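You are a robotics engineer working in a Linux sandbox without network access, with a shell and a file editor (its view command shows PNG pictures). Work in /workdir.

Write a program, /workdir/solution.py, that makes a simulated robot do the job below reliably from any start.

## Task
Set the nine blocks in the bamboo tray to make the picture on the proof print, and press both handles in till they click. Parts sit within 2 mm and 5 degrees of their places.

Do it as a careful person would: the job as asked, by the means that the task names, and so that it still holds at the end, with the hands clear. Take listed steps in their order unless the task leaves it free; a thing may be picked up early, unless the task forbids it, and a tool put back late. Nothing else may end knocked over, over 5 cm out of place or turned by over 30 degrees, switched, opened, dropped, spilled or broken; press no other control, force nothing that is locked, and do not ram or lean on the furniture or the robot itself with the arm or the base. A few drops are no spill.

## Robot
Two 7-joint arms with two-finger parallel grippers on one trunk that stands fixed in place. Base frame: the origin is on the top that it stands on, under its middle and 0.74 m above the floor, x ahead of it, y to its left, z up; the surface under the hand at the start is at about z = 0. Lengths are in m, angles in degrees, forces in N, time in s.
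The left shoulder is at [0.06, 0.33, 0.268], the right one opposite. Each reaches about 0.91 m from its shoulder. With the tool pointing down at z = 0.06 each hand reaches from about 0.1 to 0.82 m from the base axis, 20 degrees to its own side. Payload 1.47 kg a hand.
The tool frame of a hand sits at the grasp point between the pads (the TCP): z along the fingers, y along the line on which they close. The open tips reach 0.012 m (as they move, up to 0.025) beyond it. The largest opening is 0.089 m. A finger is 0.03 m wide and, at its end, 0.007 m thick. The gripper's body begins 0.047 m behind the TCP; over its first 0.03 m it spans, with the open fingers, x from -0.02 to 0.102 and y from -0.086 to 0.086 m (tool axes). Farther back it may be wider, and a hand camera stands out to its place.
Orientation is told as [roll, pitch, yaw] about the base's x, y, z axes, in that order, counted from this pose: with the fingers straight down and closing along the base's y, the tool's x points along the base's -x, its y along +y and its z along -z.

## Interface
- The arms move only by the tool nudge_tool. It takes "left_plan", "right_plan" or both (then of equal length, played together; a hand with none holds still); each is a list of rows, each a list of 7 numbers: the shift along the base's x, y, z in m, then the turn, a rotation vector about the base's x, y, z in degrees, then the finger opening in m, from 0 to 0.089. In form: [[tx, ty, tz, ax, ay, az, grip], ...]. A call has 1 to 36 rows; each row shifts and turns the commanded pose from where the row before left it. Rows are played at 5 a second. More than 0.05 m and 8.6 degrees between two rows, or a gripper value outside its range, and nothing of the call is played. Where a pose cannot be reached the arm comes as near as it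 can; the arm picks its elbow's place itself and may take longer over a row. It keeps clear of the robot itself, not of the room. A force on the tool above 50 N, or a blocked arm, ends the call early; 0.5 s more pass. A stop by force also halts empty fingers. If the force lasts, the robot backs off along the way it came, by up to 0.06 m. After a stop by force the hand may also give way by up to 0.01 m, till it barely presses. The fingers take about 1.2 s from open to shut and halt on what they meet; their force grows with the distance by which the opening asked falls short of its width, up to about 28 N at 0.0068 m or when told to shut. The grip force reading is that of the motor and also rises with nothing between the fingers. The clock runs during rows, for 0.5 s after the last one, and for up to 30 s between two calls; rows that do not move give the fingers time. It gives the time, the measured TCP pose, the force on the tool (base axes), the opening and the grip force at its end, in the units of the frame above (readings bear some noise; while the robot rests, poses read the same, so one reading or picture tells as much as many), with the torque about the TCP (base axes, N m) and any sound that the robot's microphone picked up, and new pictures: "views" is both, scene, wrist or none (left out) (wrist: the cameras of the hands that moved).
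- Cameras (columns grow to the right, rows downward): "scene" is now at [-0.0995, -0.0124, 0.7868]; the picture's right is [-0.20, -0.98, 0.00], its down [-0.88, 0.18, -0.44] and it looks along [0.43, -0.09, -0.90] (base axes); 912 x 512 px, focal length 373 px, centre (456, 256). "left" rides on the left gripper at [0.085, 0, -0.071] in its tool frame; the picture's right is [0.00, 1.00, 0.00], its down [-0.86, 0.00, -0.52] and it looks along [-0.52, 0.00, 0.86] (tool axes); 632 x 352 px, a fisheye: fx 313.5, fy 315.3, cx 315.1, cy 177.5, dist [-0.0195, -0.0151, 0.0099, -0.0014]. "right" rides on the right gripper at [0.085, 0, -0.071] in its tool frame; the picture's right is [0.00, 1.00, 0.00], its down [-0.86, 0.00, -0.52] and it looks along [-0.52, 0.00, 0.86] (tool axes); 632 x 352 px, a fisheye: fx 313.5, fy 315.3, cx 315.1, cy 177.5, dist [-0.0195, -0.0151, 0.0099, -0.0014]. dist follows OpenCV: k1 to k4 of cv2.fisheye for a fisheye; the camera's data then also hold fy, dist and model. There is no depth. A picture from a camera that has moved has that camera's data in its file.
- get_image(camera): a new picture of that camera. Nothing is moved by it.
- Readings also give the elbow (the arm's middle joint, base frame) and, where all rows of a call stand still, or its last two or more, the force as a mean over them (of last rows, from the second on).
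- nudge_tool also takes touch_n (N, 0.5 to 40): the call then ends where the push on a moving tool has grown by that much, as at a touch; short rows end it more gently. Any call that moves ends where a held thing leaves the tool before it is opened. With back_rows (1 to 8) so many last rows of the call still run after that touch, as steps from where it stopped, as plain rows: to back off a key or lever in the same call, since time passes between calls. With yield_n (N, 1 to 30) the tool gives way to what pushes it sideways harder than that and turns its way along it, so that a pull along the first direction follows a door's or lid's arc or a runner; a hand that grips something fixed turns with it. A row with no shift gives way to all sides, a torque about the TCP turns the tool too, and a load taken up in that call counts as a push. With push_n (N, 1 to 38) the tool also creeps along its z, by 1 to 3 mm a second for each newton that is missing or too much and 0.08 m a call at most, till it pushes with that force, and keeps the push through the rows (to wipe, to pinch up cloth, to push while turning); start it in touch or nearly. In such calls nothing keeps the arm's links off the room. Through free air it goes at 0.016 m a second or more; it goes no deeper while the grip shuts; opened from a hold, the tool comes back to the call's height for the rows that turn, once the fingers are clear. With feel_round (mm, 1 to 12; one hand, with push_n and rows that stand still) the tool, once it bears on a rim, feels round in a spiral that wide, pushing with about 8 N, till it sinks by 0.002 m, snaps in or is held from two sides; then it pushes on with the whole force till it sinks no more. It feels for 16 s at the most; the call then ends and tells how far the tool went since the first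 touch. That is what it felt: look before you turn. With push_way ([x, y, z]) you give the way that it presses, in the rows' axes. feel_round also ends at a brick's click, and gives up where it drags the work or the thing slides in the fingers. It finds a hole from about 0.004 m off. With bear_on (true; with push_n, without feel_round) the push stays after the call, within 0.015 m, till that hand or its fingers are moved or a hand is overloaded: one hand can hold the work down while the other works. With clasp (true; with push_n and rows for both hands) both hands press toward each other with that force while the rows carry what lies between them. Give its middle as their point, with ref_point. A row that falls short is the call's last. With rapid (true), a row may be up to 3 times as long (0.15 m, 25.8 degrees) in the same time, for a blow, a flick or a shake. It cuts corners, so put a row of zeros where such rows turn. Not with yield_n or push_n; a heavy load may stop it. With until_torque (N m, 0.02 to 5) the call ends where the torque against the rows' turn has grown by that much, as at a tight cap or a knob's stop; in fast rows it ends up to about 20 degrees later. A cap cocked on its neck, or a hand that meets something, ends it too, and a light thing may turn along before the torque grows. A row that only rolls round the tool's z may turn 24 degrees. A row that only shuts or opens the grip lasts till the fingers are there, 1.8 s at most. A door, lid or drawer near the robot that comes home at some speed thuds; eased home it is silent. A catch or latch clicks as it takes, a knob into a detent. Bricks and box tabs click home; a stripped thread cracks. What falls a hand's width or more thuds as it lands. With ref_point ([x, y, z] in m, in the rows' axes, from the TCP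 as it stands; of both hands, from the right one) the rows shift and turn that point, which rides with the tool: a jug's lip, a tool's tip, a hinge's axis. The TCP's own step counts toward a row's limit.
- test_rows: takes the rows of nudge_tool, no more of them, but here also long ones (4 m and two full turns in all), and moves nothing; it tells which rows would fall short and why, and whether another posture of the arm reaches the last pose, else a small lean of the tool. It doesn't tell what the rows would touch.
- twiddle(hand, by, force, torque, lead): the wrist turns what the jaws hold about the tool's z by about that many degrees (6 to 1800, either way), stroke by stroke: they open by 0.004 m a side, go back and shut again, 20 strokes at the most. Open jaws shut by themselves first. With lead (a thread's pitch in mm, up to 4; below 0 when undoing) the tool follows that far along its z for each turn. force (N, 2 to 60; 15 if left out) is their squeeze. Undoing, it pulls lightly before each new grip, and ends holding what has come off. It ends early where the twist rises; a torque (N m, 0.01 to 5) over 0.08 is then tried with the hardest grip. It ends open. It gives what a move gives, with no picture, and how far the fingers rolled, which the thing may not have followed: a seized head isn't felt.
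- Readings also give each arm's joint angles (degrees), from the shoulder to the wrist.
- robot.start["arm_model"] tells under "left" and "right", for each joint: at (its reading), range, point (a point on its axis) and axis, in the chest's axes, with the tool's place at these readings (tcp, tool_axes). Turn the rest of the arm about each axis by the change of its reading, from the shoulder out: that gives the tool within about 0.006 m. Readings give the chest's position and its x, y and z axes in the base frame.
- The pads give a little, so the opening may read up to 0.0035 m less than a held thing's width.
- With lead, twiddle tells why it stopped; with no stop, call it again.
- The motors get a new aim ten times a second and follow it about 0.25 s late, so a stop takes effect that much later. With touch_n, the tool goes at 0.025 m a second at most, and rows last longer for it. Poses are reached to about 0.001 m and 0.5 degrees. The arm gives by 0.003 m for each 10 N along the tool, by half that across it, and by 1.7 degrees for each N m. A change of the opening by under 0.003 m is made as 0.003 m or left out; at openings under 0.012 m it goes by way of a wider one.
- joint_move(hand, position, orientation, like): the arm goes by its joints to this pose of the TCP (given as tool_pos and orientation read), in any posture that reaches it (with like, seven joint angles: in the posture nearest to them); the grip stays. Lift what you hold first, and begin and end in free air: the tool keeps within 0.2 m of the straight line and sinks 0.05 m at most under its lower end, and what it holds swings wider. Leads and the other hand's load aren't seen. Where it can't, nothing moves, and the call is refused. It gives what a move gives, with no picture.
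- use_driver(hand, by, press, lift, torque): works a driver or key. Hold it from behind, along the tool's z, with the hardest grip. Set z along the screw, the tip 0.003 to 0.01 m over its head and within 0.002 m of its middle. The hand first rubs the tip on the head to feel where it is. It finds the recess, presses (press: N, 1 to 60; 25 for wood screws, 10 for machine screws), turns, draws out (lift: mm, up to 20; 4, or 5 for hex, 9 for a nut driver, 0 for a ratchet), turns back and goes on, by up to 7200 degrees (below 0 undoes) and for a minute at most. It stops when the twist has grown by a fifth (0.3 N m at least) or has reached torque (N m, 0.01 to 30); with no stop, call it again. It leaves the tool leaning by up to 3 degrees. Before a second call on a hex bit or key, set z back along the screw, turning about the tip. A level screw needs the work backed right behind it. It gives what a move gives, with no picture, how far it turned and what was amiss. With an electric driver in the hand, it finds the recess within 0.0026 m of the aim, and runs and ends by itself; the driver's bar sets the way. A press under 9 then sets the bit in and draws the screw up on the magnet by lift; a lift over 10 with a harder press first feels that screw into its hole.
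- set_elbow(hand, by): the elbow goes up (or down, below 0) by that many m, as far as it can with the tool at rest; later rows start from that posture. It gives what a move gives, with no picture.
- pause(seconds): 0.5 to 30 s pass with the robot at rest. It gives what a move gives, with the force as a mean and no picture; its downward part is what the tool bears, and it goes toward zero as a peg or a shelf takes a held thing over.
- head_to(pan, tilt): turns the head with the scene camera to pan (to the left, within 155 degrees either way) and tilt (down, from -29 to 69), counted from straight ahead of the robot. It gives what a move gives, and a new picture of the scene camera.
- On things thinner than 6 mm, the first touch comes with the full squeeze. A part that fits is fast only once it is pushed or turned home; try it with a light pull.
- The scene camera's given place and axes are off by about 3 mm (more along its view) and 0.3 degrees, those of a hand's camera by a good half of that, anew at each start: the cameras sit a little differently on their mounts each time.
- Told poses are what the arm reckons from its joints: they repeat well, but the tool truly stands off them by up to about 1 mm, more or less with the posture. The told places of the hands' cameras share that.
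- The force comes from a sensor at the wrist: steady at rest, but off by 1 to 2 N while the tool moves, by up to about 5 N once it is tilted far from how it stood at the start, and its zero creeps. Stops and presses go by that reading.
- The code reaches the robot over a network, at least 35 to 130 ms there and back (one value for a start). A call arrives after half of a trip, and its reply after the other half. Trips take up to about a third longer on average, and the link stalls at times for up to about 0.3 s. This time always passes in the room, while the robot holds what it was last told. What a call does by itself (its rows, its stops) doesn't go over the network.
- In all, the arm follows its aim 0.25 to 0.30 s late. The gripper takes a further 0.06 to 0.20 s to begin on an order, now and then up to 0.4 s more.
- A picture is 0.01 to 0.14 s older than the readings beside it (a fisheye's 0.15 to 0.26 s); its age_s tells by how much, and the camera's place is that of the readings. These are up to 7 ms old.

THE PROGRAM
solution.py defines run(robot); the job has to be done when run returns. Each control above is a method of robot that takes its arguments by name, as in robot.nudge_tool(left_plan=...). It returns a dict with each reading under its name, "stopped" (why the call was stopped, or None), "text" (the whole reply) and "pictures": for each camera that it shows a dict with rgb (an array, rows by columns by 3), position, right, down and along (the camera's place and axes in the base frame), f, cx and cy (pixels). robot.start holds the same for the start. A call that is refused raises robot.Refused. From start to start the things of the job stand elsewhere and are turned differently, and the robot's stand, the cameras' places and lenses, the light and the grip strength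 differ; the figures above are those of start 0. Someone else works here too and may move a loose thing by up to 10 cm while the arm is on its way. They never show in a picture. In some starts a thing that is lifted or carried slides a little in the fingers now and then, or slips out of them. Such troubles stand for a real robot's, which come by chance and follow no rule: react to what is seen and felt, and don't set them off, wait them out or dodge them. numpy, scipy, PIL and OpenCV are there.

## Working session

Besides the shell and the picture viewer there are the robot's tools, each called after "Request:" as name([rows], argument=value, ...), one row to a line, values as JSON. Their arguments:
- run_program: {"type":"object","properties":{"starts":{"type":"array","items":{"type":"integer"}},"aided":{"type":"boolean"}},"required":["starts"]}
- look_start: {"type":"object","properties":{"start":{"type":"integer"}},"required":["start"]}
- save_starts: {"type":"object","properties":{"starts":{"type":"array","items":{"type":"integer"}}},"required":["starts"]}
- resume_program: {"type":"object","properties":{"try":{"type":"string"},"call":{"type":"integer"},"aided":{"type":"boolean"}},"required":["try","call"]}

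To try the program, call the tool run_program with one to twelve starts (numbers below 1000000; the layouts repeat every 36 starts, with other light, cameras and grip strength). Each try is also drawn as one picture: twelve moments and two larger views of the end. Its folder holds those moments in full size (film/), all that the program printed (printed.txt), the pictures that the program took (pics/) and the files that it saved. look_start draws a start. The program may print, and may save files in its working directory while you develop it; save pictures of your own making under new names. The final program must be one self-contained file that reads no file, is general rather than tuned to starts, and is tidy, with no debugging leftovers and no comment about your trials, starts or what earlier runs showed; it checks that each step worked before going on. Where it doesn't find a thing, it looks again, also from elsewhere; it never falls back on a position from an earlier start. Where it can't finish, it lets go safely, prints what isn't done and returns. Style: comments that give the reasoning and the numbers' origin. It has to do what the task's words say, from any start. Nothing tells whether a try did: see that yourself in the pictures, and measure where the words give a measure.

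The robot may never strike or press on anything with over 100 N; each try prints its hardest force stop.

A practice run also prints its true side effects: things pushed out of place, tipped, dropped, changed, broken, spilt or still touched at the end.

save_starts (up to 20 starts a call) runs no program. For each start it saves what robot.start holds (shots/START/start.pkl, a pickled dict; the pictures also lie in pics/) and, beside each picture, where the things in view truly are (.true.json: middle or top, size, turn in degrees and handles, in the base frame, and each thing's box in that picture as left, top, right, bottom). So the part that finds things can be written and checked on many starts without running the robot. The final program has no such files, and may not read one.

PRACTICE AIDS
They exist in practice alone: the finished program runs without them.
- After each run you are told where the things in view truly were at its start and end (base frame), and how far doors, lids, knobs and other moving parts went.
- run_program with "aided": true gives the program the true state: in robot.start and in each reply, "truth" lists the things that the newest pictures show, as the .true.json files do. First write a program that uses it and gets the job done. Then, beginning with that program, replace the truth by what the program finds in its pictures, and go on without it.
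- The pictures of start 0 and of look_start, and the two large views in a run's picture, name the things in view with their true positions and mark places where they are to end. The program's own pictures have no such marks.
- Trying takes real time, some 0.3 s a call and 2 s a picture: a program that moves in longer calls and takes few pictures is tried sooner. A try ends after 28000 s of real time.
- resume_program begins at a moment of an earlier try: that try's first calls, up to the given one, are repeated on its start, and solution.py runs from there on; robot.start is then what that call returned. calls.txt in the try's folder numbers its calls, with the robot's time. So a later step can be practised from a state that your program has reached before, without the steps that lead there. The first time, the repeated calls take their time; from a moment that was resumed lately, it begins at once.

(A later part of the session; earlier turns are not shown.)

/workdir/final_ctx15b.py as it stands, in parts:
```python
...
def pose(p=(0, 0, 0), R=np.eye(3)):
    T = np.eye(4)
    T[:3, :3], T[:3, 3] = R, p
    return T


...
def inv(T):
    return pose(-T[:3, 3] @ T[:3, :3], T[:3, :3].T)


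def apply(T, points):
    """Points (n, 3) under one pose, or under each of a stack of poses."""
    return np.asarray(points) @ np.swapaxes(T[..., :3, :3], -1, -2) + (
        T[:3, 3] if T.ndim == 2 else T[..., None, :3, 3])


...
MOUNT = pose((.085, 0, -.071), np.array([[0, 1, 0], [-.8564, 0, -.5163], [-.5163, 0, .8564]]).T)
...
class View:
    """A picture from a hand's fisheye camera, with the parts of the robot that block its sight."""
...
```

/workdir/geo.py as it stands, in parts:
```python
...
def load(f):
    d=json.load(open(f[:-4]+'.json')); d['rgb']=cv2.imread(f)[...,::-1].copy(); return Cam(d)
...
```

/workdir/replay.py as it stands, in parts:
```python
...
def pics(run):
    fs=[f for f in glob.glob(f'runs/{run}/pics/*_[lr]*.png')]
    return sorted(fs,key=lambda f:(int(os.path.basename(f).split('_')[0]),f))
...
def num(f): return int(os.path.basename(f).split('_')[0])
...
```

Request:
run_program(starts=[233,234,235,236,237,238,239,240,241,242,243,267])

```text
start 233: the program ran to its end; ended at 995 s after 684 calls; force stops 0; side effects: none; picture: runs/070_start233/film.png
truly, at the start (base frame, m): bamboo tray middle [0.261, 0.021, 0.019], turned 89.0 degrees; blue picture block middle [0.203, -0.253, 0.017], turned -66.0 degrees; white picture block middle [0.202, 0.329, 0.017], turned -42.0 degrees; yellow picture block middle [0.529, 0.213, 0.006], turned 110.0 degrees; green picture block middle [0.173, -0.174, 0.014], turned 129.0 degrees; red picture block middle [0.452, 0.384, 0.006], turned -155.0 degrees; orange picture block middle [0.445, 0.145, 0.014], turned 10.0 degrees; teal picture block middle [0.446, -0.178, 0.014], turned -122.0 degrees; purple picture block middle [0.315, 0.302, 0.017], turned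 77.0 degrees; pink picture block middle [0.053, 0.158, 0.006], turned -108.0 degrees; tray handle middle [0.317, -0.181, 0.018], turned -23.0 degrees; tray handle middle [0.239, -0.354, 0.016], turned -57.0 degrees; proof print middle [0.611, -0.007, 0.133], turned -91.0 degrees; picture work board middle [0.31, 0.0, 0.011], turned -90.0 degrees; white printed t-shirt middle [0.236, 0.666, 0.024], its own corners (two of the hem, then the upper outer ends) [[0.229, 0.695, 0.001], [0.217, 0.673, 0.001], [0.259, 0.616, 0.001], [0.155, 0.682, 0.007]], the middle of its top edge [0.297, 0.666, 0.01], 23% lying open
truly, at the end (base frame, m): bamboo tray middle [0.261, 0.021, 0.019], turned 89.0 degrees; blue picture block middle [0.322, 0.08, 0.029], turned -91.0 degrees; white picture block middle [0.321, 0.02, 0.029], turned -91.0 degrees; yellow picture block middle [0.32, -0.041, 0.029], turned -91.0 degrees; green picture block middle [0.262, 0.081, 0.029], turned -92.0 degrees; red picture block middle [0.261, 0.02, 0.029], turned -91.0 degrees; orange picture block middle [0.259, -0.039, 0.029], turned -91.0 degrees; teal picture block middle [0.202, 0.083, 0.029], turned -91.0 degrees; purple picture block middle [0.201, 0.023, 0.029], turned -91.0 degrees; pink picture block middle [0.2, -0.038, 0.029], turned -91.0 degrees; tray handle middle [0.259, -0.087, 0.041], turned -91.0 degrees; tray handle middle [0.263, 0.129, 0.041], turned -91.0 degrees
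Done: the nine blocks make the picture, and both handles have clicked home.

start 234: the program ran to its end; ended at 1155 s after 733 calls; force stops 0; side effects: none; picture: runs/070_start234/film.png
truly, at the start (base frame, m): bamboo tray middle [0.328, -0.098, 0.019], turned -90.0 degrees; blue picture block middle [0.454, -0.365, 0.015], turned -43.0 degrees; white picture block middle [0.311, 0.235, 0.017], turned -179.0 degrees; yellow picture block middle [0.42, 0.142, 0.017], turned 54.0 degrees; green picture block middle [0.326, -0.262, 0.017], turned 91.0 degrees; red picture block middle [0.145, 0.105, 0.006], turned 108.0 degrees; orange picture block middle [0.175, -0.219, 0.012], turned 38.0 degrees; teal picture block middle [0.432, -0.492, 0.006], turned -16.0 degrees; purple picture block middle [0.394, 0.235, 0.017], turned -81.0 degrees; pink picture block middle [0.178, 0.204, 0.013], turned 127.0 degrees; tray handle middle [0.239, -0.447, 0.018], turned -108.0 degrees; tray handle middle [0.488, -0.259, 0.007], turned -153.0 degrees; proof print middle [0.613, -0.099, 0.133], turned -90.0 degrees; picture work board middle [0.323, -0.098, 0.011], turned -90.0 degrees
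truly, at the end (base frame, m): bamboo tray middle [0.328, -0.098, 0.019], turned -90.0 degrees; blue picture block middle [0.389, -0.039, 0.029], turned -90.0 degrees; white picture block middle [0.389, -0.098, 0.029], turned -90.0 degrees; yellow picture block middle [0.389, -0.159, 0.029], turned -90.0 degrees; green picture block middle [0.329, -0.038, 0.029], turned -90.0 degrees; red picture block middle [0.328, -0.098, 0.029], turned -90.0 degrees; orange picture block middle [0.328, -0.158, 0.029], turned -90.0 degrees; teal picture block middle [0.269, -0.038, 0.029], turned -90.0 degrees; purple picture block middle [0.268, -0.098, 0.029], turned -90.0 degrees; pink picture block middle [0.269, -0.158, 0.029], turned -90.0 degrees; tray handle middle [0.328, -0.206, 0.041], turned 90.0 degrees; tray handle middle [0.329, 0.01, 0.041], turned -90.0 degrees; white printed t-shirt middle [0.236, 0.566, 0.024], its own corners (two of the hem, then the upper outer ends) [[0.229, 0.595, 0.001], [0.217, 0.573, 0.001], [0.259, 0.516, 0.001], [0.155, 0.582, 0.007]], the middle of its top edge [0.297, 0.566, 0.01], 23% lying open
Done: the nine blocks make the picture, and both handles have clicked home.

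start 235: the program ran to its end; ended at 919 s after 607 calls; force stops 0; side effects: none; picture: runs/070_start235/film.png
truly, at the start (base frame, m): bamboo tray middle [0.264, -0.056, 0.018], turned -178.0 degrees; blue picture block middle [0.471, -0.264, 0.006], turned -177.0 degrees; white picture block middle [0.331, 0.314, 0.014], turned -39.0 degrees; yellow picture block middle [0.225, 0.149, 0.017], turned -64.0 degrees; green picture block middle [0.193, -0.291, 0.017], turned -164.0 degrees; red picture block middle [0.15, 0.238, 0.012], turned -128.0 degrees; orange picture block middle [0.504, 0.131, 0.006], turned 59.0 degrees; teal picture block middle [0.387, -0.23, 0.017], turned -92.0 degrees; purple picture block middle [0.339, 0.196, 0.017], turned -98.0 degrees; pink picture block middle [0.488, 0.283, 0.006], turned 121.0 degrees; tray handle middle [0.277, -0.428, 0.015], turned -56.0 degrees; tray handle middle [0.295, -0.238, 0.018], turned -55.0 degrees; picture work board middle [0.304, -0.046, 0.011], turned -89.0 degrees; proof print middle [0.619, -0.072, 0.133], turned -88.0 degrees
truly, at the end (base frame, m): bamboo tray middle [0.264, -0.056, 0.018], turned -178.0 degrees; blue picture block middle [0.325, -0.113, 0.029], turned -178.0 degrees; white picture block middle [0.265, -0.116, 0.028], turned -179.0 degrees; yellow picture block middle [0.206, -0.117, 0.027], turned -178.0 degrees; green picture block middle [0.323, -0.054, 0.029], turned -178.0 degrees; red picture block middle [0.263, -0.056, 0.028], turned -178.0 degrees; orange picture block middle [0.203, -0.058, 0.027], turned -178.0 degrees; teal picture block middle [0.321, 0.006, 0.029], turned -178.0 degrees; purple picture block middle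 [0.262, 0.004, 0.028], turned -178.0 degrees; pink picture block middle [0.202, 0.002, 0.027], turned -178.0 degrees; tray handle middle [0.371, -0.052, 0.041], turned 2.0 degrees; tray handle middle [0.156, -0.06, 0.039], turned -178.0 degrees
Done: the nine blocks make the picture, and both handles have clicked home.

start 236: the program ran to its end; ended at 1019 s after 672 calls; force stops 0; side effects: none; picture: runs/070_start236/film.png
truly, at the start (base frame, m): bamboo tray middle [0.33, -0.092, 0.019], turned -92.0 degrees; blue picture block middle [0.208, -0.414, 0.017], turned 147.0 degrees; white picture block middle [0.139, 0.132, 0.006], turned -158.0 degrees; yellow picture block middle [0.454, 0.278, 0.006], turned 89.0 degrees; green picture block middle [0.307, -0.294, 0.017], turned 103.0 degrees; red picture block middle [0.486, 0.112, 0.011], turned -112.0 degrees; orange picture block middle [0.125, 0.043, 0.006], turned -50.0 degrees; teal picture block middle [0.416, -0.345, 0.017], turned -45.0 degrees; purple picture block middle [0.163, 0.218, 0.006], turned -126.0 degrees; pink picture block middle [0.385, 0.085, 0.017], turned 7.0 degrees; tray handle middle [0.453, -0.238, 0.016], turned 0.0 degrees; tray handle middle [0.153, -0.176, 0.013], turned -148.0 degrees; picture work board middle [0.325, -0.092, 0.011], turned -92.0 degrees; proof print middle [0.61, -0.12, 0.133], turned -96.0 degrees; white printed t-shirt middle [0.236, 0.566, 0.024], its own corners (two of the hem, then the upper outer ends) [[0.229, 0.595, 0.001], [0.217, 0.573, 0.001], [0.259, 0.516, 0.001], [0.155, 0.582, 0.007]], the middle of its top edge [0.297, 0.566, 0.01], 23% lying open
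truly, at the end (base frame, m): bamboo tray middle [0.33, -0.092, 0.019], turned -92.0 degrees; blue picture block middle [0.393, -0.034, 0.029], turned -92.0 degrees; white picture block middle [0.39, -0.094, 0.029], turned -92.0 degrees; yellow picture block middle [0.389, -0.154, 0.029], turned -93.0 degrees; green picture block middle [0.333, -0.032, 0.029], turned -92.0 degrees; red picture block middle [0.33, -0.092, 0.029], turned -93.0 degrees; orange picture block middle [0.329, -0.152, 0.029], turned -92.0 degrees; teal picture block middle [0.273, -0.029, 0.029], turned -92.0 degrees; purple picture block middle [0.27, -0.089, 0.029], turned -92.0 degrees; pink picture block middle [0.268, -0.15, 0.029], turned -92.0 degrees; tray handle middle [0.326, -0.2, 0.041], turned -92.0 degrees; tray handle middle [0.334, 0.016, 0.041], turned -92.0 degrees; white printed t-shirt middle [0.236, 0.566, 0.024], its own corners (two of the hem, then the upper outer ends) [[0.229, 0.595, 0.001], [0.217, 0.573, 0.001], [0.259, 0.516, 0.001], [0.155, 0.582, 0.007]], the middle of its top edge [0.297, 0.566, 0.01], 23% lying open
Done: the nine blocks make the picture, and both handles have clicked home.

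start 237: the program ran to its end; ended at 908 s after 618 calls; force stops 0; side effects: none; picture: runs/070_start237/film.png
truly, at the start (base frame, m): bamboo tray middle [0.345, 0.131, 0.019], turned -87.0 degrees; blue picture block middle [0.131, -0.027, 0.006], turned 111.0 degrees; white picture block middle [0.025, 0.159, 0.006], turned 22.0 degrees; yellow picture block middle [0.182, 0.407, 0.013], turned 64.0 degrees; green picture block middle [0.241, -0.059, 0.017], turned 150.0 degrees; red picture block middle [0.311, 0.497, 0.013], turned 62.0 degrees; orange picture block middle [0.48, 0.39, 0.012], turned -47.0 degrees; teal picture block middle [0.326, -0.241, 0.012], turned -162.0 degrees; purple picture block middle [0.408, 0.458, 0.017], turned -81.0 degrees; pink picture block middle [0.302, 0.332, 0.017], turned -164.0 degrees; tray handle middle [0.367, -0.084, 0.018], turned -84.0 degrees; tray handle middle [0.425, -0.266, 0.007], turned 133.0 degrees; picture work board middle [0.34, 0.131, 0.011], turned -87.0 degrees; proof print middle [0.619, 0.101, 0.133], turned -88.0 degrees; white printed t-shirt middle [0.236, 0.766, 0.024], its own corners (two of the hem, then the upper outer ends) [[0.228, 0.795, 0.001], [0.217, 0.773, 0.001], [0.259, 0.716, 0.001], [0.155, 0.782, 0.007]], the middle of its top edge [0.297, 0.766, 0.01], 23% lying open
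truly, at the end (base frame, m): bamboo tray middle [0.345, 0.131, 0.019], turned -87.0 degrees; blue picture block middle [0.403, 0.193, 0.029], turned -87.0 degrees; white picture block middle [0.405, 0.134, 0.029], turned -87.0 degrees; yellow picture block middle [0.408, 0.075, 0.029], turned -87.0 degrees; green picture block middle [0.343, 0.191, 0.029], turned -87.0 degrees; red picture block middle [0.345, 0.131, 0.029], turned -87.0 degrees; orange picture block middle [0.348, 0.071, 0.029], turned -87.0 degrees; teal picture block middle [0.282, 0.188, 0.029], turned -87.0 degrees; purple picture block middle [0.286, 0.128, 0.029], turned -87.0 degrees; pink picture block middle [0.288, 0.068, 0.029], turned -87.0 degrees; tray handle middle [0.34, 0.239, 0.041], turned -87.0 degrees; tray handle middle [0.351, 0.023, 0.041], turned -87.0 degrees
Done: the nine blocks make the picture, and both handles have clicked home.

start 238: the program ran to its end; ended at 1011 s after 680 calls; force stops 0; side effects: none; picture: runs/070_start238/film.png
truly, at the start (base frame, m): bamboo tray middle [0.315, -0.1, 0.019], turned -90.0 degrees; blue picture block middle [0.126, -0.196, 0.006], turned -97.0 degrees; white picture block middle [0.19, 0.162, 0.017], turned -98.0 degrees; yellow picture block middle [0.448, 0.093, 0.014], turned -162.0 degrees; green picture block middle [0.49, -0.46, 0.006], turned 39.0 degrees; red picture block middle [0.264, 0.162, 0.017], turned 126.0 degrees; orange picture block middle [0.321, 0.314, 0.006], turned -163.0 degrees; teal picture block middle [0.477, -0.296, 0.006], turned 81.0 degrees; purple picture block middle [0.558, 0.115, 0.006], turned -97.0 degrees; pink picture block middle [0.362, 0.14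, 0.017], turned 148.0 degrees; tray handle middle [0.208, -0.391, 0.018], turned -149.0 degrees; tray handle middle [0.404, -0.355, 0.018], turned 169.0 degrees; picture work board middle [0.31, -0.1, 0.011], turned -90.0 degrees; proof print middle [0.618, -0.093, 0.133], turned -92.0 degrees
truly, at the end (base frame, m): bamboo tray middle [0.315, -0.1, 0.019], turned -90.0 degrees; blue picture block middle [0.375, -0.04, 0.029], turned -90.0 degrees; white picture block middle [0.375, -0.101, 0.029], turned -90.0 degrees; yellow picture block middle [0.375, -0.16, 0.029], turned -90.0 degrees; green picture block middle [0.315, -0.041, 0.029], turned -90.0 degrees; red picture block middle [0.315, -0.1, 0.029], turned -90.0 degrees; orange picture block middle [0.316, -0.16, 0.029], turned -90.0 degrees; teal picture block middle [0.255, -0.04, 0.029], turned -90.0 degrees; purple picture block middle [0.255, -0.1, 0.029], turned -90.0 degrees; pink picture block middle [0.256, -0.161, 0.029], turned -90.0 degrees; tray handle middle [0.315, -0.208, 0.041], turned -90.0 degrees; tray handle middle [0.315, 0.008, 0.041], turned 90.0 degrees; white printed t-shirt middle [0.236, 0.565, 0.024], its own corners (two of the hem, then the upper outer ends) [[0.229, 0.595, 0.001], [0.217, 0.573, 0.001], [0.26, 0.516, 0.001], [0.156, 0.581, 0.007]], the middle of its top edge [0.297, 0.566, 0.01], 23% lying open
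Done: the nine blocks make the picture, and both handles have clicked home.

start 239: the program ran to its end; ended at 1008 s after 661 calls; force stops 0; side effects: none; picture: runs/070_start239/film.png
truly, at the start (base frame, m): bamboo tray middle [0.315, -0.1, 0.019], turned -90.0 degrees; blue picture block middle [0.198, -0.412, 0.017], turned 46.0 degrees; white picture block middle [0.241, 0.288, 0.006], turned -124.0 degrees; yellow picture block middle [0.569, 0.215, 0.006], turned -150.0 degrees; green picture block middle [0.335, -0.285, 0.017], turned 23.0 degrees; red picture block middle [0.412, 0.144, 0.017], turned 2.0 degrees; orange picture block middle [0.312, 0.155, 0.017], turned 130.0 degrees; teal picture block middle [0.343, -0.478, 0.011], turned -108.0 degrees; purple picture block middle [0.56, 0.115, 0.006], turned -83.0 degrees; pink picture block middle [0.146, 0.08, 0.006], turned -50.0 degrees; tray handle middle [0.136, -0.217, 0.013], turned 164.0 degrees; tray handle middle [0.399, -0.426, 0.018], turned -81.0 degrees; proof print middle [0.597, -0.162, 0.133], turned -78.0 degrees; picture work board middle [0.31, -0.1, 0.011], turned -90.0 degrees; white printed t-shirt middle [0.236, 0.566, 0.024], its own corners (two of the hem, then the upper outer ends) [[0.229, 0.595, 0.001], [0.217, 0.573, 0.001], [0.259, 0.516, 0.001], [0.155, 0.582, 0.007]], the middle of its top edge [0.297, 0.566, 0.01], 23% lying open
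truly, at the end (base frame, m): bamboo tray middle [0.315, -0.1, 0.019], turned -90.0 degrees; blue picture block middle [0.376, -0.04, 0.029], turned -90.0 degrees; white picture block middle [0.375, -0.1, 0.029], turned -90.0 degrees; yellow picture block middle [0.375, -0.16, 0.029], turned -90.0 degrees; green picture block middle [0.316, -0.04, 0.029], turned -90.0 degrees; red picture block middle [0.316, -0.1, 0.029], turned -90.0 degrees; orange picture block middle [0.315, -0.16, 0.029], turned -90.0 degrees; teal picture block middle [0.255, -0.041, 0.029], turned -90.0 degrees; purple picture block middle [0.255, -0.1, 0.029], turned -90.0 degrees; pink picture block middle [0.255, -0.16, 0.029], turned -90.0 degrees; tray handle middle [0.315, 0.008, 0.041], turned 90.0 degrees; tray handle middle [0.315, -0.208, 0.041], turned 90.0 degrees
Done: the nine blocks make the picture, and both handles have clicked home.

start 240: the program ran to its end; ended at 941 s after 641 calls; force stops 0; side effects: none; picture: runs/070_start240/film.png
truly, at the start (base frame, m): bamboo tray middle [0.343, -0.001, 0.019], turned 167.0 degrees; blue picture block middle [0.173, -0.276, 0.013], turned 6.0 degrees; white picture block middle [0.234, 0.17, 0.017], turned 120.0 degrees; yellow picture block middle [0.295, 0.353, 0.016], turned 38.0 degrees; green picture block middle [0.344, -0.163, 0.017], turned 91.0 degrees; red picture block middle [0.417, 0.252, 0.017], turned -173.0 degrees; orange picture block middle [0.581, 0.27, 0.006], turned 169.0 degrees; teal picture block middle [0.284, -0.374, 0.012], turned -141.0 degrees; purple picture block middle [0.46, 0.17, 0.006], turned 1.0 degrees; pink picture block middle [0.216, 0.259, 0.017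], turned 14.0 degrees; tray handle middle [0.145, -0.17, 0.007], turned 167.0 degrees; tray handle middle [0.476, -0.217, 0.013], turned 0.0 degrees; proof print middle [0.62, 0.031, 0.133], turned -87.0 degrees; picture work board middle [0.31, 0.0, 0.011], turned -90.0 degrees; white printed t-shirt middle [0.236, 0.665, 0.024], its own corners (two of the hem, then the upper outer ends) [[0.229, 0.695, 0.001], [0.217, 0.673, 0.001], [0.26, 0.616, 0.001], [0.156, 0.681, 0.007]], the middle of its top edge [0.297, 0.666, 0.01], 23% lying open
truly, at the end (base frame, m): bamboo tray middle [0.343, -0.001, 0.019], turned 167.0 degrees; blue picture block middle [0.299, 0.071, 0.029], turned -13.0 degrees; white picture block middle [0.357, 0.058, 0.029], turned -12.0 degrees; yellow picture block middle [0.415, 0.043, 0.029], turned -13.0 degrees; green picture block middle [0.285, 0.013, 0.029], turned -13.0 degrees; red picture block middle [0.343, -0.001, 0.029], turned -13.0 degrees; orange picture block middle [0.402, -0.014, 0.029], turned -13.0 degrees; teal picture block middle [0.271, -0.046, 0.029], turned -13.0 degrees; purple picture block middle [0.329, -0.059, 0.029], turned -13.0 degrees; pink picture block middle [0.388, -0.073, 0.029], turned -13.0 degrees; tray handle middle [0.238, 0.024, 0.041], turned 167.0 degrees; tray handle middle [0.448, -0.026, 0.041], turned -13.0 degrees
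Done: the nine blocks make the picture, and both handles have clicked home.

start 241: the program ran to its end; ended at 946 s after 651 calls; force stops 0; side effects: none; picture: runs/070_start241/film.png
truly, at the start (base frame, m): bamboo tray middle [0.284, -0.116, 0.018], turned -3.0 degrees; blue picture block middle [0.461, -0.248, 0.013], turned -6.0 degrees; white picture block middle [0.457, -0.027, 0.016], turned -109.0 degrees; yellow picture block middle [0.432, 0.106, 0.017], turned -33.0 degrees; green picture block middle [0.199, -0.267, 0.017], turned -139.0 degrees; red picture block middle [0.189, 0.158, 0.013], turned 59.0 degrees; orange picture block middle [0.211, 0.074, 0.017], turned 4.0 degrees; teal picture block middle [0.231, -0.409, 0.017], turned 113.0 degrees; purple picture block middle [0.207, 0.274, 0.006], turned 180.0 degrees; pink picture block middle [0.39, 0.229, 0.016], turned -53.0 degrees; tray handle middle [0.264, -0.283, 0.018], turned 175.0 degrees; tray handle middle [0.309, -0.515, 0.007], turned 90.0 degrees; proof print middle [0.604, -0.057, 0.133], turned -87.0 degrees; picture work board middle [0.326, -0.123, 0.011], turned -92.0 degrees
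truly, at the end (base frame, m): bamboo tray middle [0.284, -0.116, 0.018], turned -3.0 degrees; blue picture block middle [0.228, -0.053, 0.027], turned -3.0 degrees; white picture block middle [0.287, -0.056, 0.028], turned -3.0 degrees; yellow picture block middle [0.347, -0.059, 0.029], turned -3.0 degrees; green picture block middle [0.224, -0.113, 0.027], turned -3.0 degrees; red picture block middle [0.283, -0.117, 0.028], turned -4.0 degrees; orange picture block middle [0.343, -0.12, 0.029], turned -3.0 degrees; teal picture block middle [0.221, -0.173, 0.027], turned -3.0 degrees; purple picture block middle [0.281, -0.176, 0.028], turned -3.0 degrees; pink picture block middle [0.341, -0.18, 0.029], turned -3.0 degrees; tray handle middle [0.392, -0.122, 0.041], turned 177.0 degrees; tray handle middle [0.176, -0.11, 0.039], turned 177.0 degrees; white printed t-shirt middle [0.236, 0.566, 0.024], its own corners (two of the hem, then the upper outer ends) [[0.229, 0.595, 0.001], [0.217, 0.573, 0.001], [0.259, 0.516, 0.001], [0.155, 0.582, 0.007]], the middle of its top edge [0.297, 0.566, 0.01], 23% lying open
Done: the nine blocks make the picture, and both handles have clicked home.

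start 242: the program ran to its end; ended at 948 s after 632 calls; force stops 0; side effects: none; picture: runs/070_start242/film.png
truly, at the start (base frame, m): bamboo tray middle [0.352, -0.137, 0.019], turned 4.0 degrees; blue picture block middle [0.218, -0.443, 0.017], turned -148.0 degrees; white picture block middle [0.255, 0.136, 0.017], turned -46.0 degrees; yellow picture block middle [0.457, 0.024, 0.017], turned 132.0 degrees; green picture block middle [0.31, -0.585, 0.006], turned 55.0 degrees; red picture block middle [0.282, 0.029, 0.017], turned -11.0 degrees; orange picture block middle [0.419, 0.189, 0.014], turned 27.0 degrees; teal picture block middle [0.328, -0.331, 0.017], turned -5.0 degrees; purple picture block middle [0.405, 0.112, 0.017], turned 173.0 degrees; pink picture block middle [0.148, 0.039, 0.006], turned -49.0 degrees; tray handle middle [0.421, -0.351, 0.018], turned 127.0 degrees; tray handle middle [0.227, -0.332, 0.018], turned 179.0 degrees; proof print middle [0.597, -0.191, 0.133], turned -90.0 degrees; picture work board middle [0.333, -0.172, 0.011], turned -90.0 degrees; white printed t-shirt middle [0.236, 0.466, 0.024], its own corners (two of the hem, then the upper outer ends) [[0.229, 0.495, 0.001], [0.217, 0.473, 0.001], [0.259, 0.416, 0.001], [0.156, 0.482, 0.007]], the middle of its top edge [0.297, 0.466, 0.01], 23% lying open
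truly, at the end (base frame, m): bamboo tray middle [0.352, -0.137, 0.019], turned 4.0 degrees; blue picture block middle [0.416, -0.192, 0.029], turned -176.0 degrees; white picture block middle [0.356, -0.197, 0.029], turned -175.0 degrees; yellow picture block middle [0.297, -0.201, 0.029], turned -175.0 degrees; green picture block middle [0.412, -0.132, 0.029], turned -176.0 degrees; red picture block middle [0.352, -0.137, 0.029], turned -176.0 degrees; orange picture block middle [0.291, -0.142, 0.029], turned -176.0 degrees; teal picture block middle [0.408, -0.072, 0.029], turned -176.0 degrees; purple picture block middle [0.347, -0.077, 0.029], turned -175.0 degrees; pink picture block middle [0.287, -0.081, 0.029], turned -175.0 degrees; tray handle middle [0.459, -0.128, 0.041], turned -176.0 degrees; tray handle middle [0.244, -0.145, 0.041], turned -176.0 degrees; white printed t-shirt middle [0.236, 0.466, 0.024], its own corners (two of the hem, then the upper outer ends) [[0.229, 0.495, 0.001], [0.217, 0.473, 0.001], [0.259, 0.416, 0.001], [0.156, 0.482, 0.007]], the middle of its top edge [0.297, 0.466, 0.01], 23% lying open; picture work board middle [0.334, -0.172, 0.011], turned -90.0 degrees
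Done: the nine blocks make the picture, and both handles have clicked home.

start 243: the program ran to its end; ended at 1045 s after 684 calls; force stops 0; side effects: none; picture: runs/070_start243/film.png
truly, at the start (base frame, m): bamboo tray middle [0.273, -0.09, 0.019], turned -88.0 degrees; blue picture block middle [0.473, -0.297, 0.006], turned 20.0 degrees; white picture block middle [0.121, 0.16, 0.013], turned 68.0 degrees; yellow picture block middle [0.155, 0.067, 0.017], turned -93.0 degrees; green picture block middle [0.175, -0.383, 0.017], turned 119.0 degrees; red picture block middle [0.343, 0.248, 0.017], turned 11.0 degrees; orange picture block middle [0.495, 0.153, 0.006], turned 80.0 degrees; teal picture block middle [0.374, -0.345, 0.017], turned -69.0 degrees; purple picture block middle [0.308, 0.172, 0.017], turned 47.0 degrees; pink picture block middle [0.265, 0.095, 0.017], turned 5.0 degrees; tray handle middle [0.308, -0.26, 0.018], turned 102.0 degrees; tray handle middle [0.285, -0.515, 0.007], turned 121.0 degrees; proof print middle [0.606, -0.083, 0.133], turned -93.0 degrees; picture work board middle [0.268, -0.09, 0.011], turned -88.0 degrees
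truly, at the end (base frame, m): bamboo tray middle [0.273, -0.09, 0.019], turned -88.0 degrees; blue picture block middle [0.331, -0.028, 0.029], turned -88.0 degrees; white picture block middle [0.333, -0.088, 0.029], turned -88.0 degrees; yellow picture block middle [0.335, -0.148, 0.029], turned -88.0 degrees; green picture block middle [0.272, -0.03, 0.029], turned -88.0 degrees; red picture block middle [0.273, -0.09, 0.029], turned -89.0 degrees; orange picture block middle [0.275, -0.151, 0.029], turned -89.0 degrees; teal picture block middle [0.211, -0.031, 0.029], turned -88.0 degrees; purple picture block middle [0.213, -0.092, 0.029], turned -88.0 degrees; pink picture block middle [0.215, -0.152, 0.029], turned -89.0 degrees; tray handle middle [0.276, -0.198, 0.041], turned -88.0 degrees; tray handle middle [0.27, 0.018, 0.041], turned 91.0 degrees
Done: the nine blocks make the picture, and both handles have clicked home.

start 267: the program ran to its end; ended at 863 s after 595 calls; force stops 0; side effects: none; picture: runs/070_start267/film.png
truly, at the start (base frame, m): bamboo tray middle [0.277, -0.026, 0.019], turned -1.0 degrees; blue picture block middle [0.431, -0.261, 0.006], turned 55.0 degrees; white picture block middle [0.232, 0.279, 0.017], turned -99.0 degrees; yellow picture block middle [0.477, 0.214, 0.006], turned 166.0 degrees; green picture block middle [0.161, -0.239, 0.017], turned 139.0 degrees; red picture block middle [0.388, 0.274, 0.017], turned 147.0 degrees; orange picture block middle [0.187, 0.187, 0.017], turned 41.0 degrees; teal picture block middle [0.286, -0.203, 0.017], turned 97.0 degrees; purple picture block middle [0.313, 0.283, 0.017], turned 167.0 degrees; pink picture block middle [0.349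, 0.152, 0.017], turned 148.0 degrees; tray handle middle [0.288, -0.323, 0.035], turned 9.0 degrees; tray handle middle [0.156, -0.17, 0.018], turned 179.0 degrees; proof print middle [0.602, 0.001, 0.133], turned -87.0 degrees; picture work board middle [0.281, -0.042, 0.011], turned -95.0 degrees
truly, at the end (base frame, m): bamboo tray middle [0.277, -0.026, 0.019], turned -1.0 degrees; blue picture block middle [0.219, 0.035, 0.029], turned -1.0 degrees; white picture block middle [0.279, 0.034, 0.029], turned -1.0 degrees; yellow picture block middle [0.338, 0.033, 0.029], turned -1.0 degrees; green picture block middle [0.217, -0.025, 0.029], turned -1.0 degrees; red picture block middle [0.278, -0.025, 0.029], turned -1.0 degrees; orange picture block middle [0.337, -0.027, 0.029], turned -1.0 degrees; teal picture block middle [0.216, -0.085, 0.029], turned -1.0 degrees; purple picture block middle [0.276, -0.086, 0.029], turned -1.0 degrees; pink picture block middle [0.337, -0.088, 0.029], turned -1.0 degrees; tray handle middle [0.169, -0.024, 0.041], turned -1.0 degrees; tray handle middle [0.385, -0.028, 0.041], turned 179.0 degrees
Done: the nine blocks make the picture, and both handles have clicked home.
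```

```bash
cd /workdir && export OMP_NUM_THREADS=1 && cat > t_picks.py <<'EOF'
from replay import *
for d in sorted(glob.glob('runs/070_start*')):
    run=d[5:]; L=[]
    for f in pics(run):
        p=json.load(open(f[:-3]+'json')); p['rgb']=np.zeros((4,4,3),np.uint8)
        T=View(p).pose@inv(MOUNT); L.append((num(f),'left' in f,apply(T,.0535*Z)))
    picks=[(a[0],np.round(100*b[2][:2]).astype(int).tolist()) for a,b in zip(L,L[1:]) if b[0]-a[0]==3 and a[1]==b[1] and b[2][2]<.05 and .01<a[2][2]-b[2][2]<.06]
    print(run[-3:],len(picks),[p[1] for p in picks] if len(picks)!=11 else '')
EOF
python3 t_picks.py; cmp solution.py final_ctx15b.py && echo final-in-place
```

```text
233 9 [[20, -25], [20, -25], [17, -17], [44, 15], [5, 16], [20, 33], [45, 39], [34, -17], [23, -38]]
234 13 [[43, -49], [32, -26], [17, -22], [18, 20], [39, 23], [38, -12], [39, -4], [31, 24], [38, -4], [25, -49], [21, -41], [47, -28], [25, 13]]
235 9 [[19, -29], [39, -23], [50, 13], [22, 15], [49, 28], [33, 31], [15, 23], [31, -24], [29, -43]]
236 11 
237 8 [[3, 16], [30, 33], [48, 39], [18, 41], [41, 46], [31, 50], [41, -26], [41, -7]]
238 9 [[49, -46], [13, -19], [45, 9], [26, 16], [32, 31], [50, 9], [38, 19], [39, -34], [32, 10]]
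239 10 [[34, -48], [20, -41], [34, -29], [14, 8], [41, 14], [31, 16], [57, 22], [25, 30], [16, -21], [41, -47]]
240 8 [[34, -16], [46, 17], [58, 27], [30, 35], [18, -28], [49, -20], [13, -15], [46, -20]]
241 8 [[46, -25], [21, 7], [43, 10], [20, 15], [39, 23], [29, -51], [24, -53], [25, -27]]
242 10 [[22, -44], [46, 2], [28, 3], [15, 4], [41, 11], [25, 13], [42, 19], [30, -49], [42, -33], [24, -33]]
243 9 [[37, -35], [47, -30], [26, 9], [12, 16], [31, 17], [34, 25], [29, -49], [29, -25], [27, 11]]
267 10 [[43, -26], [29, -20], [19, 19], [24, 12], [48, 21], [39, 27], [23, 28], [31, 28], [29, -30], [17, -18]]
final-in-place
```

View /workdir/runs/070_start234/film.png

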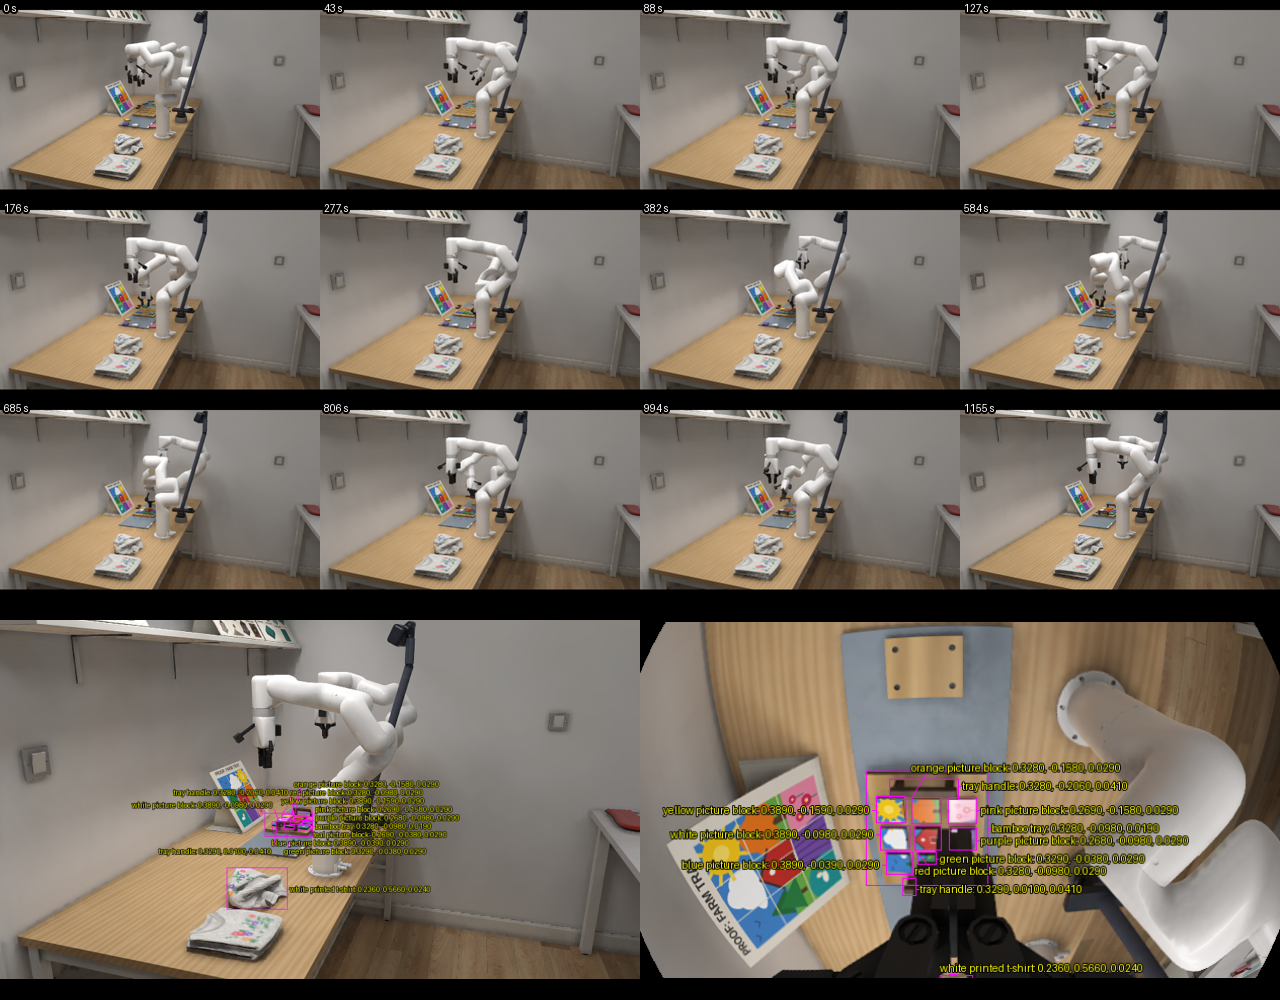

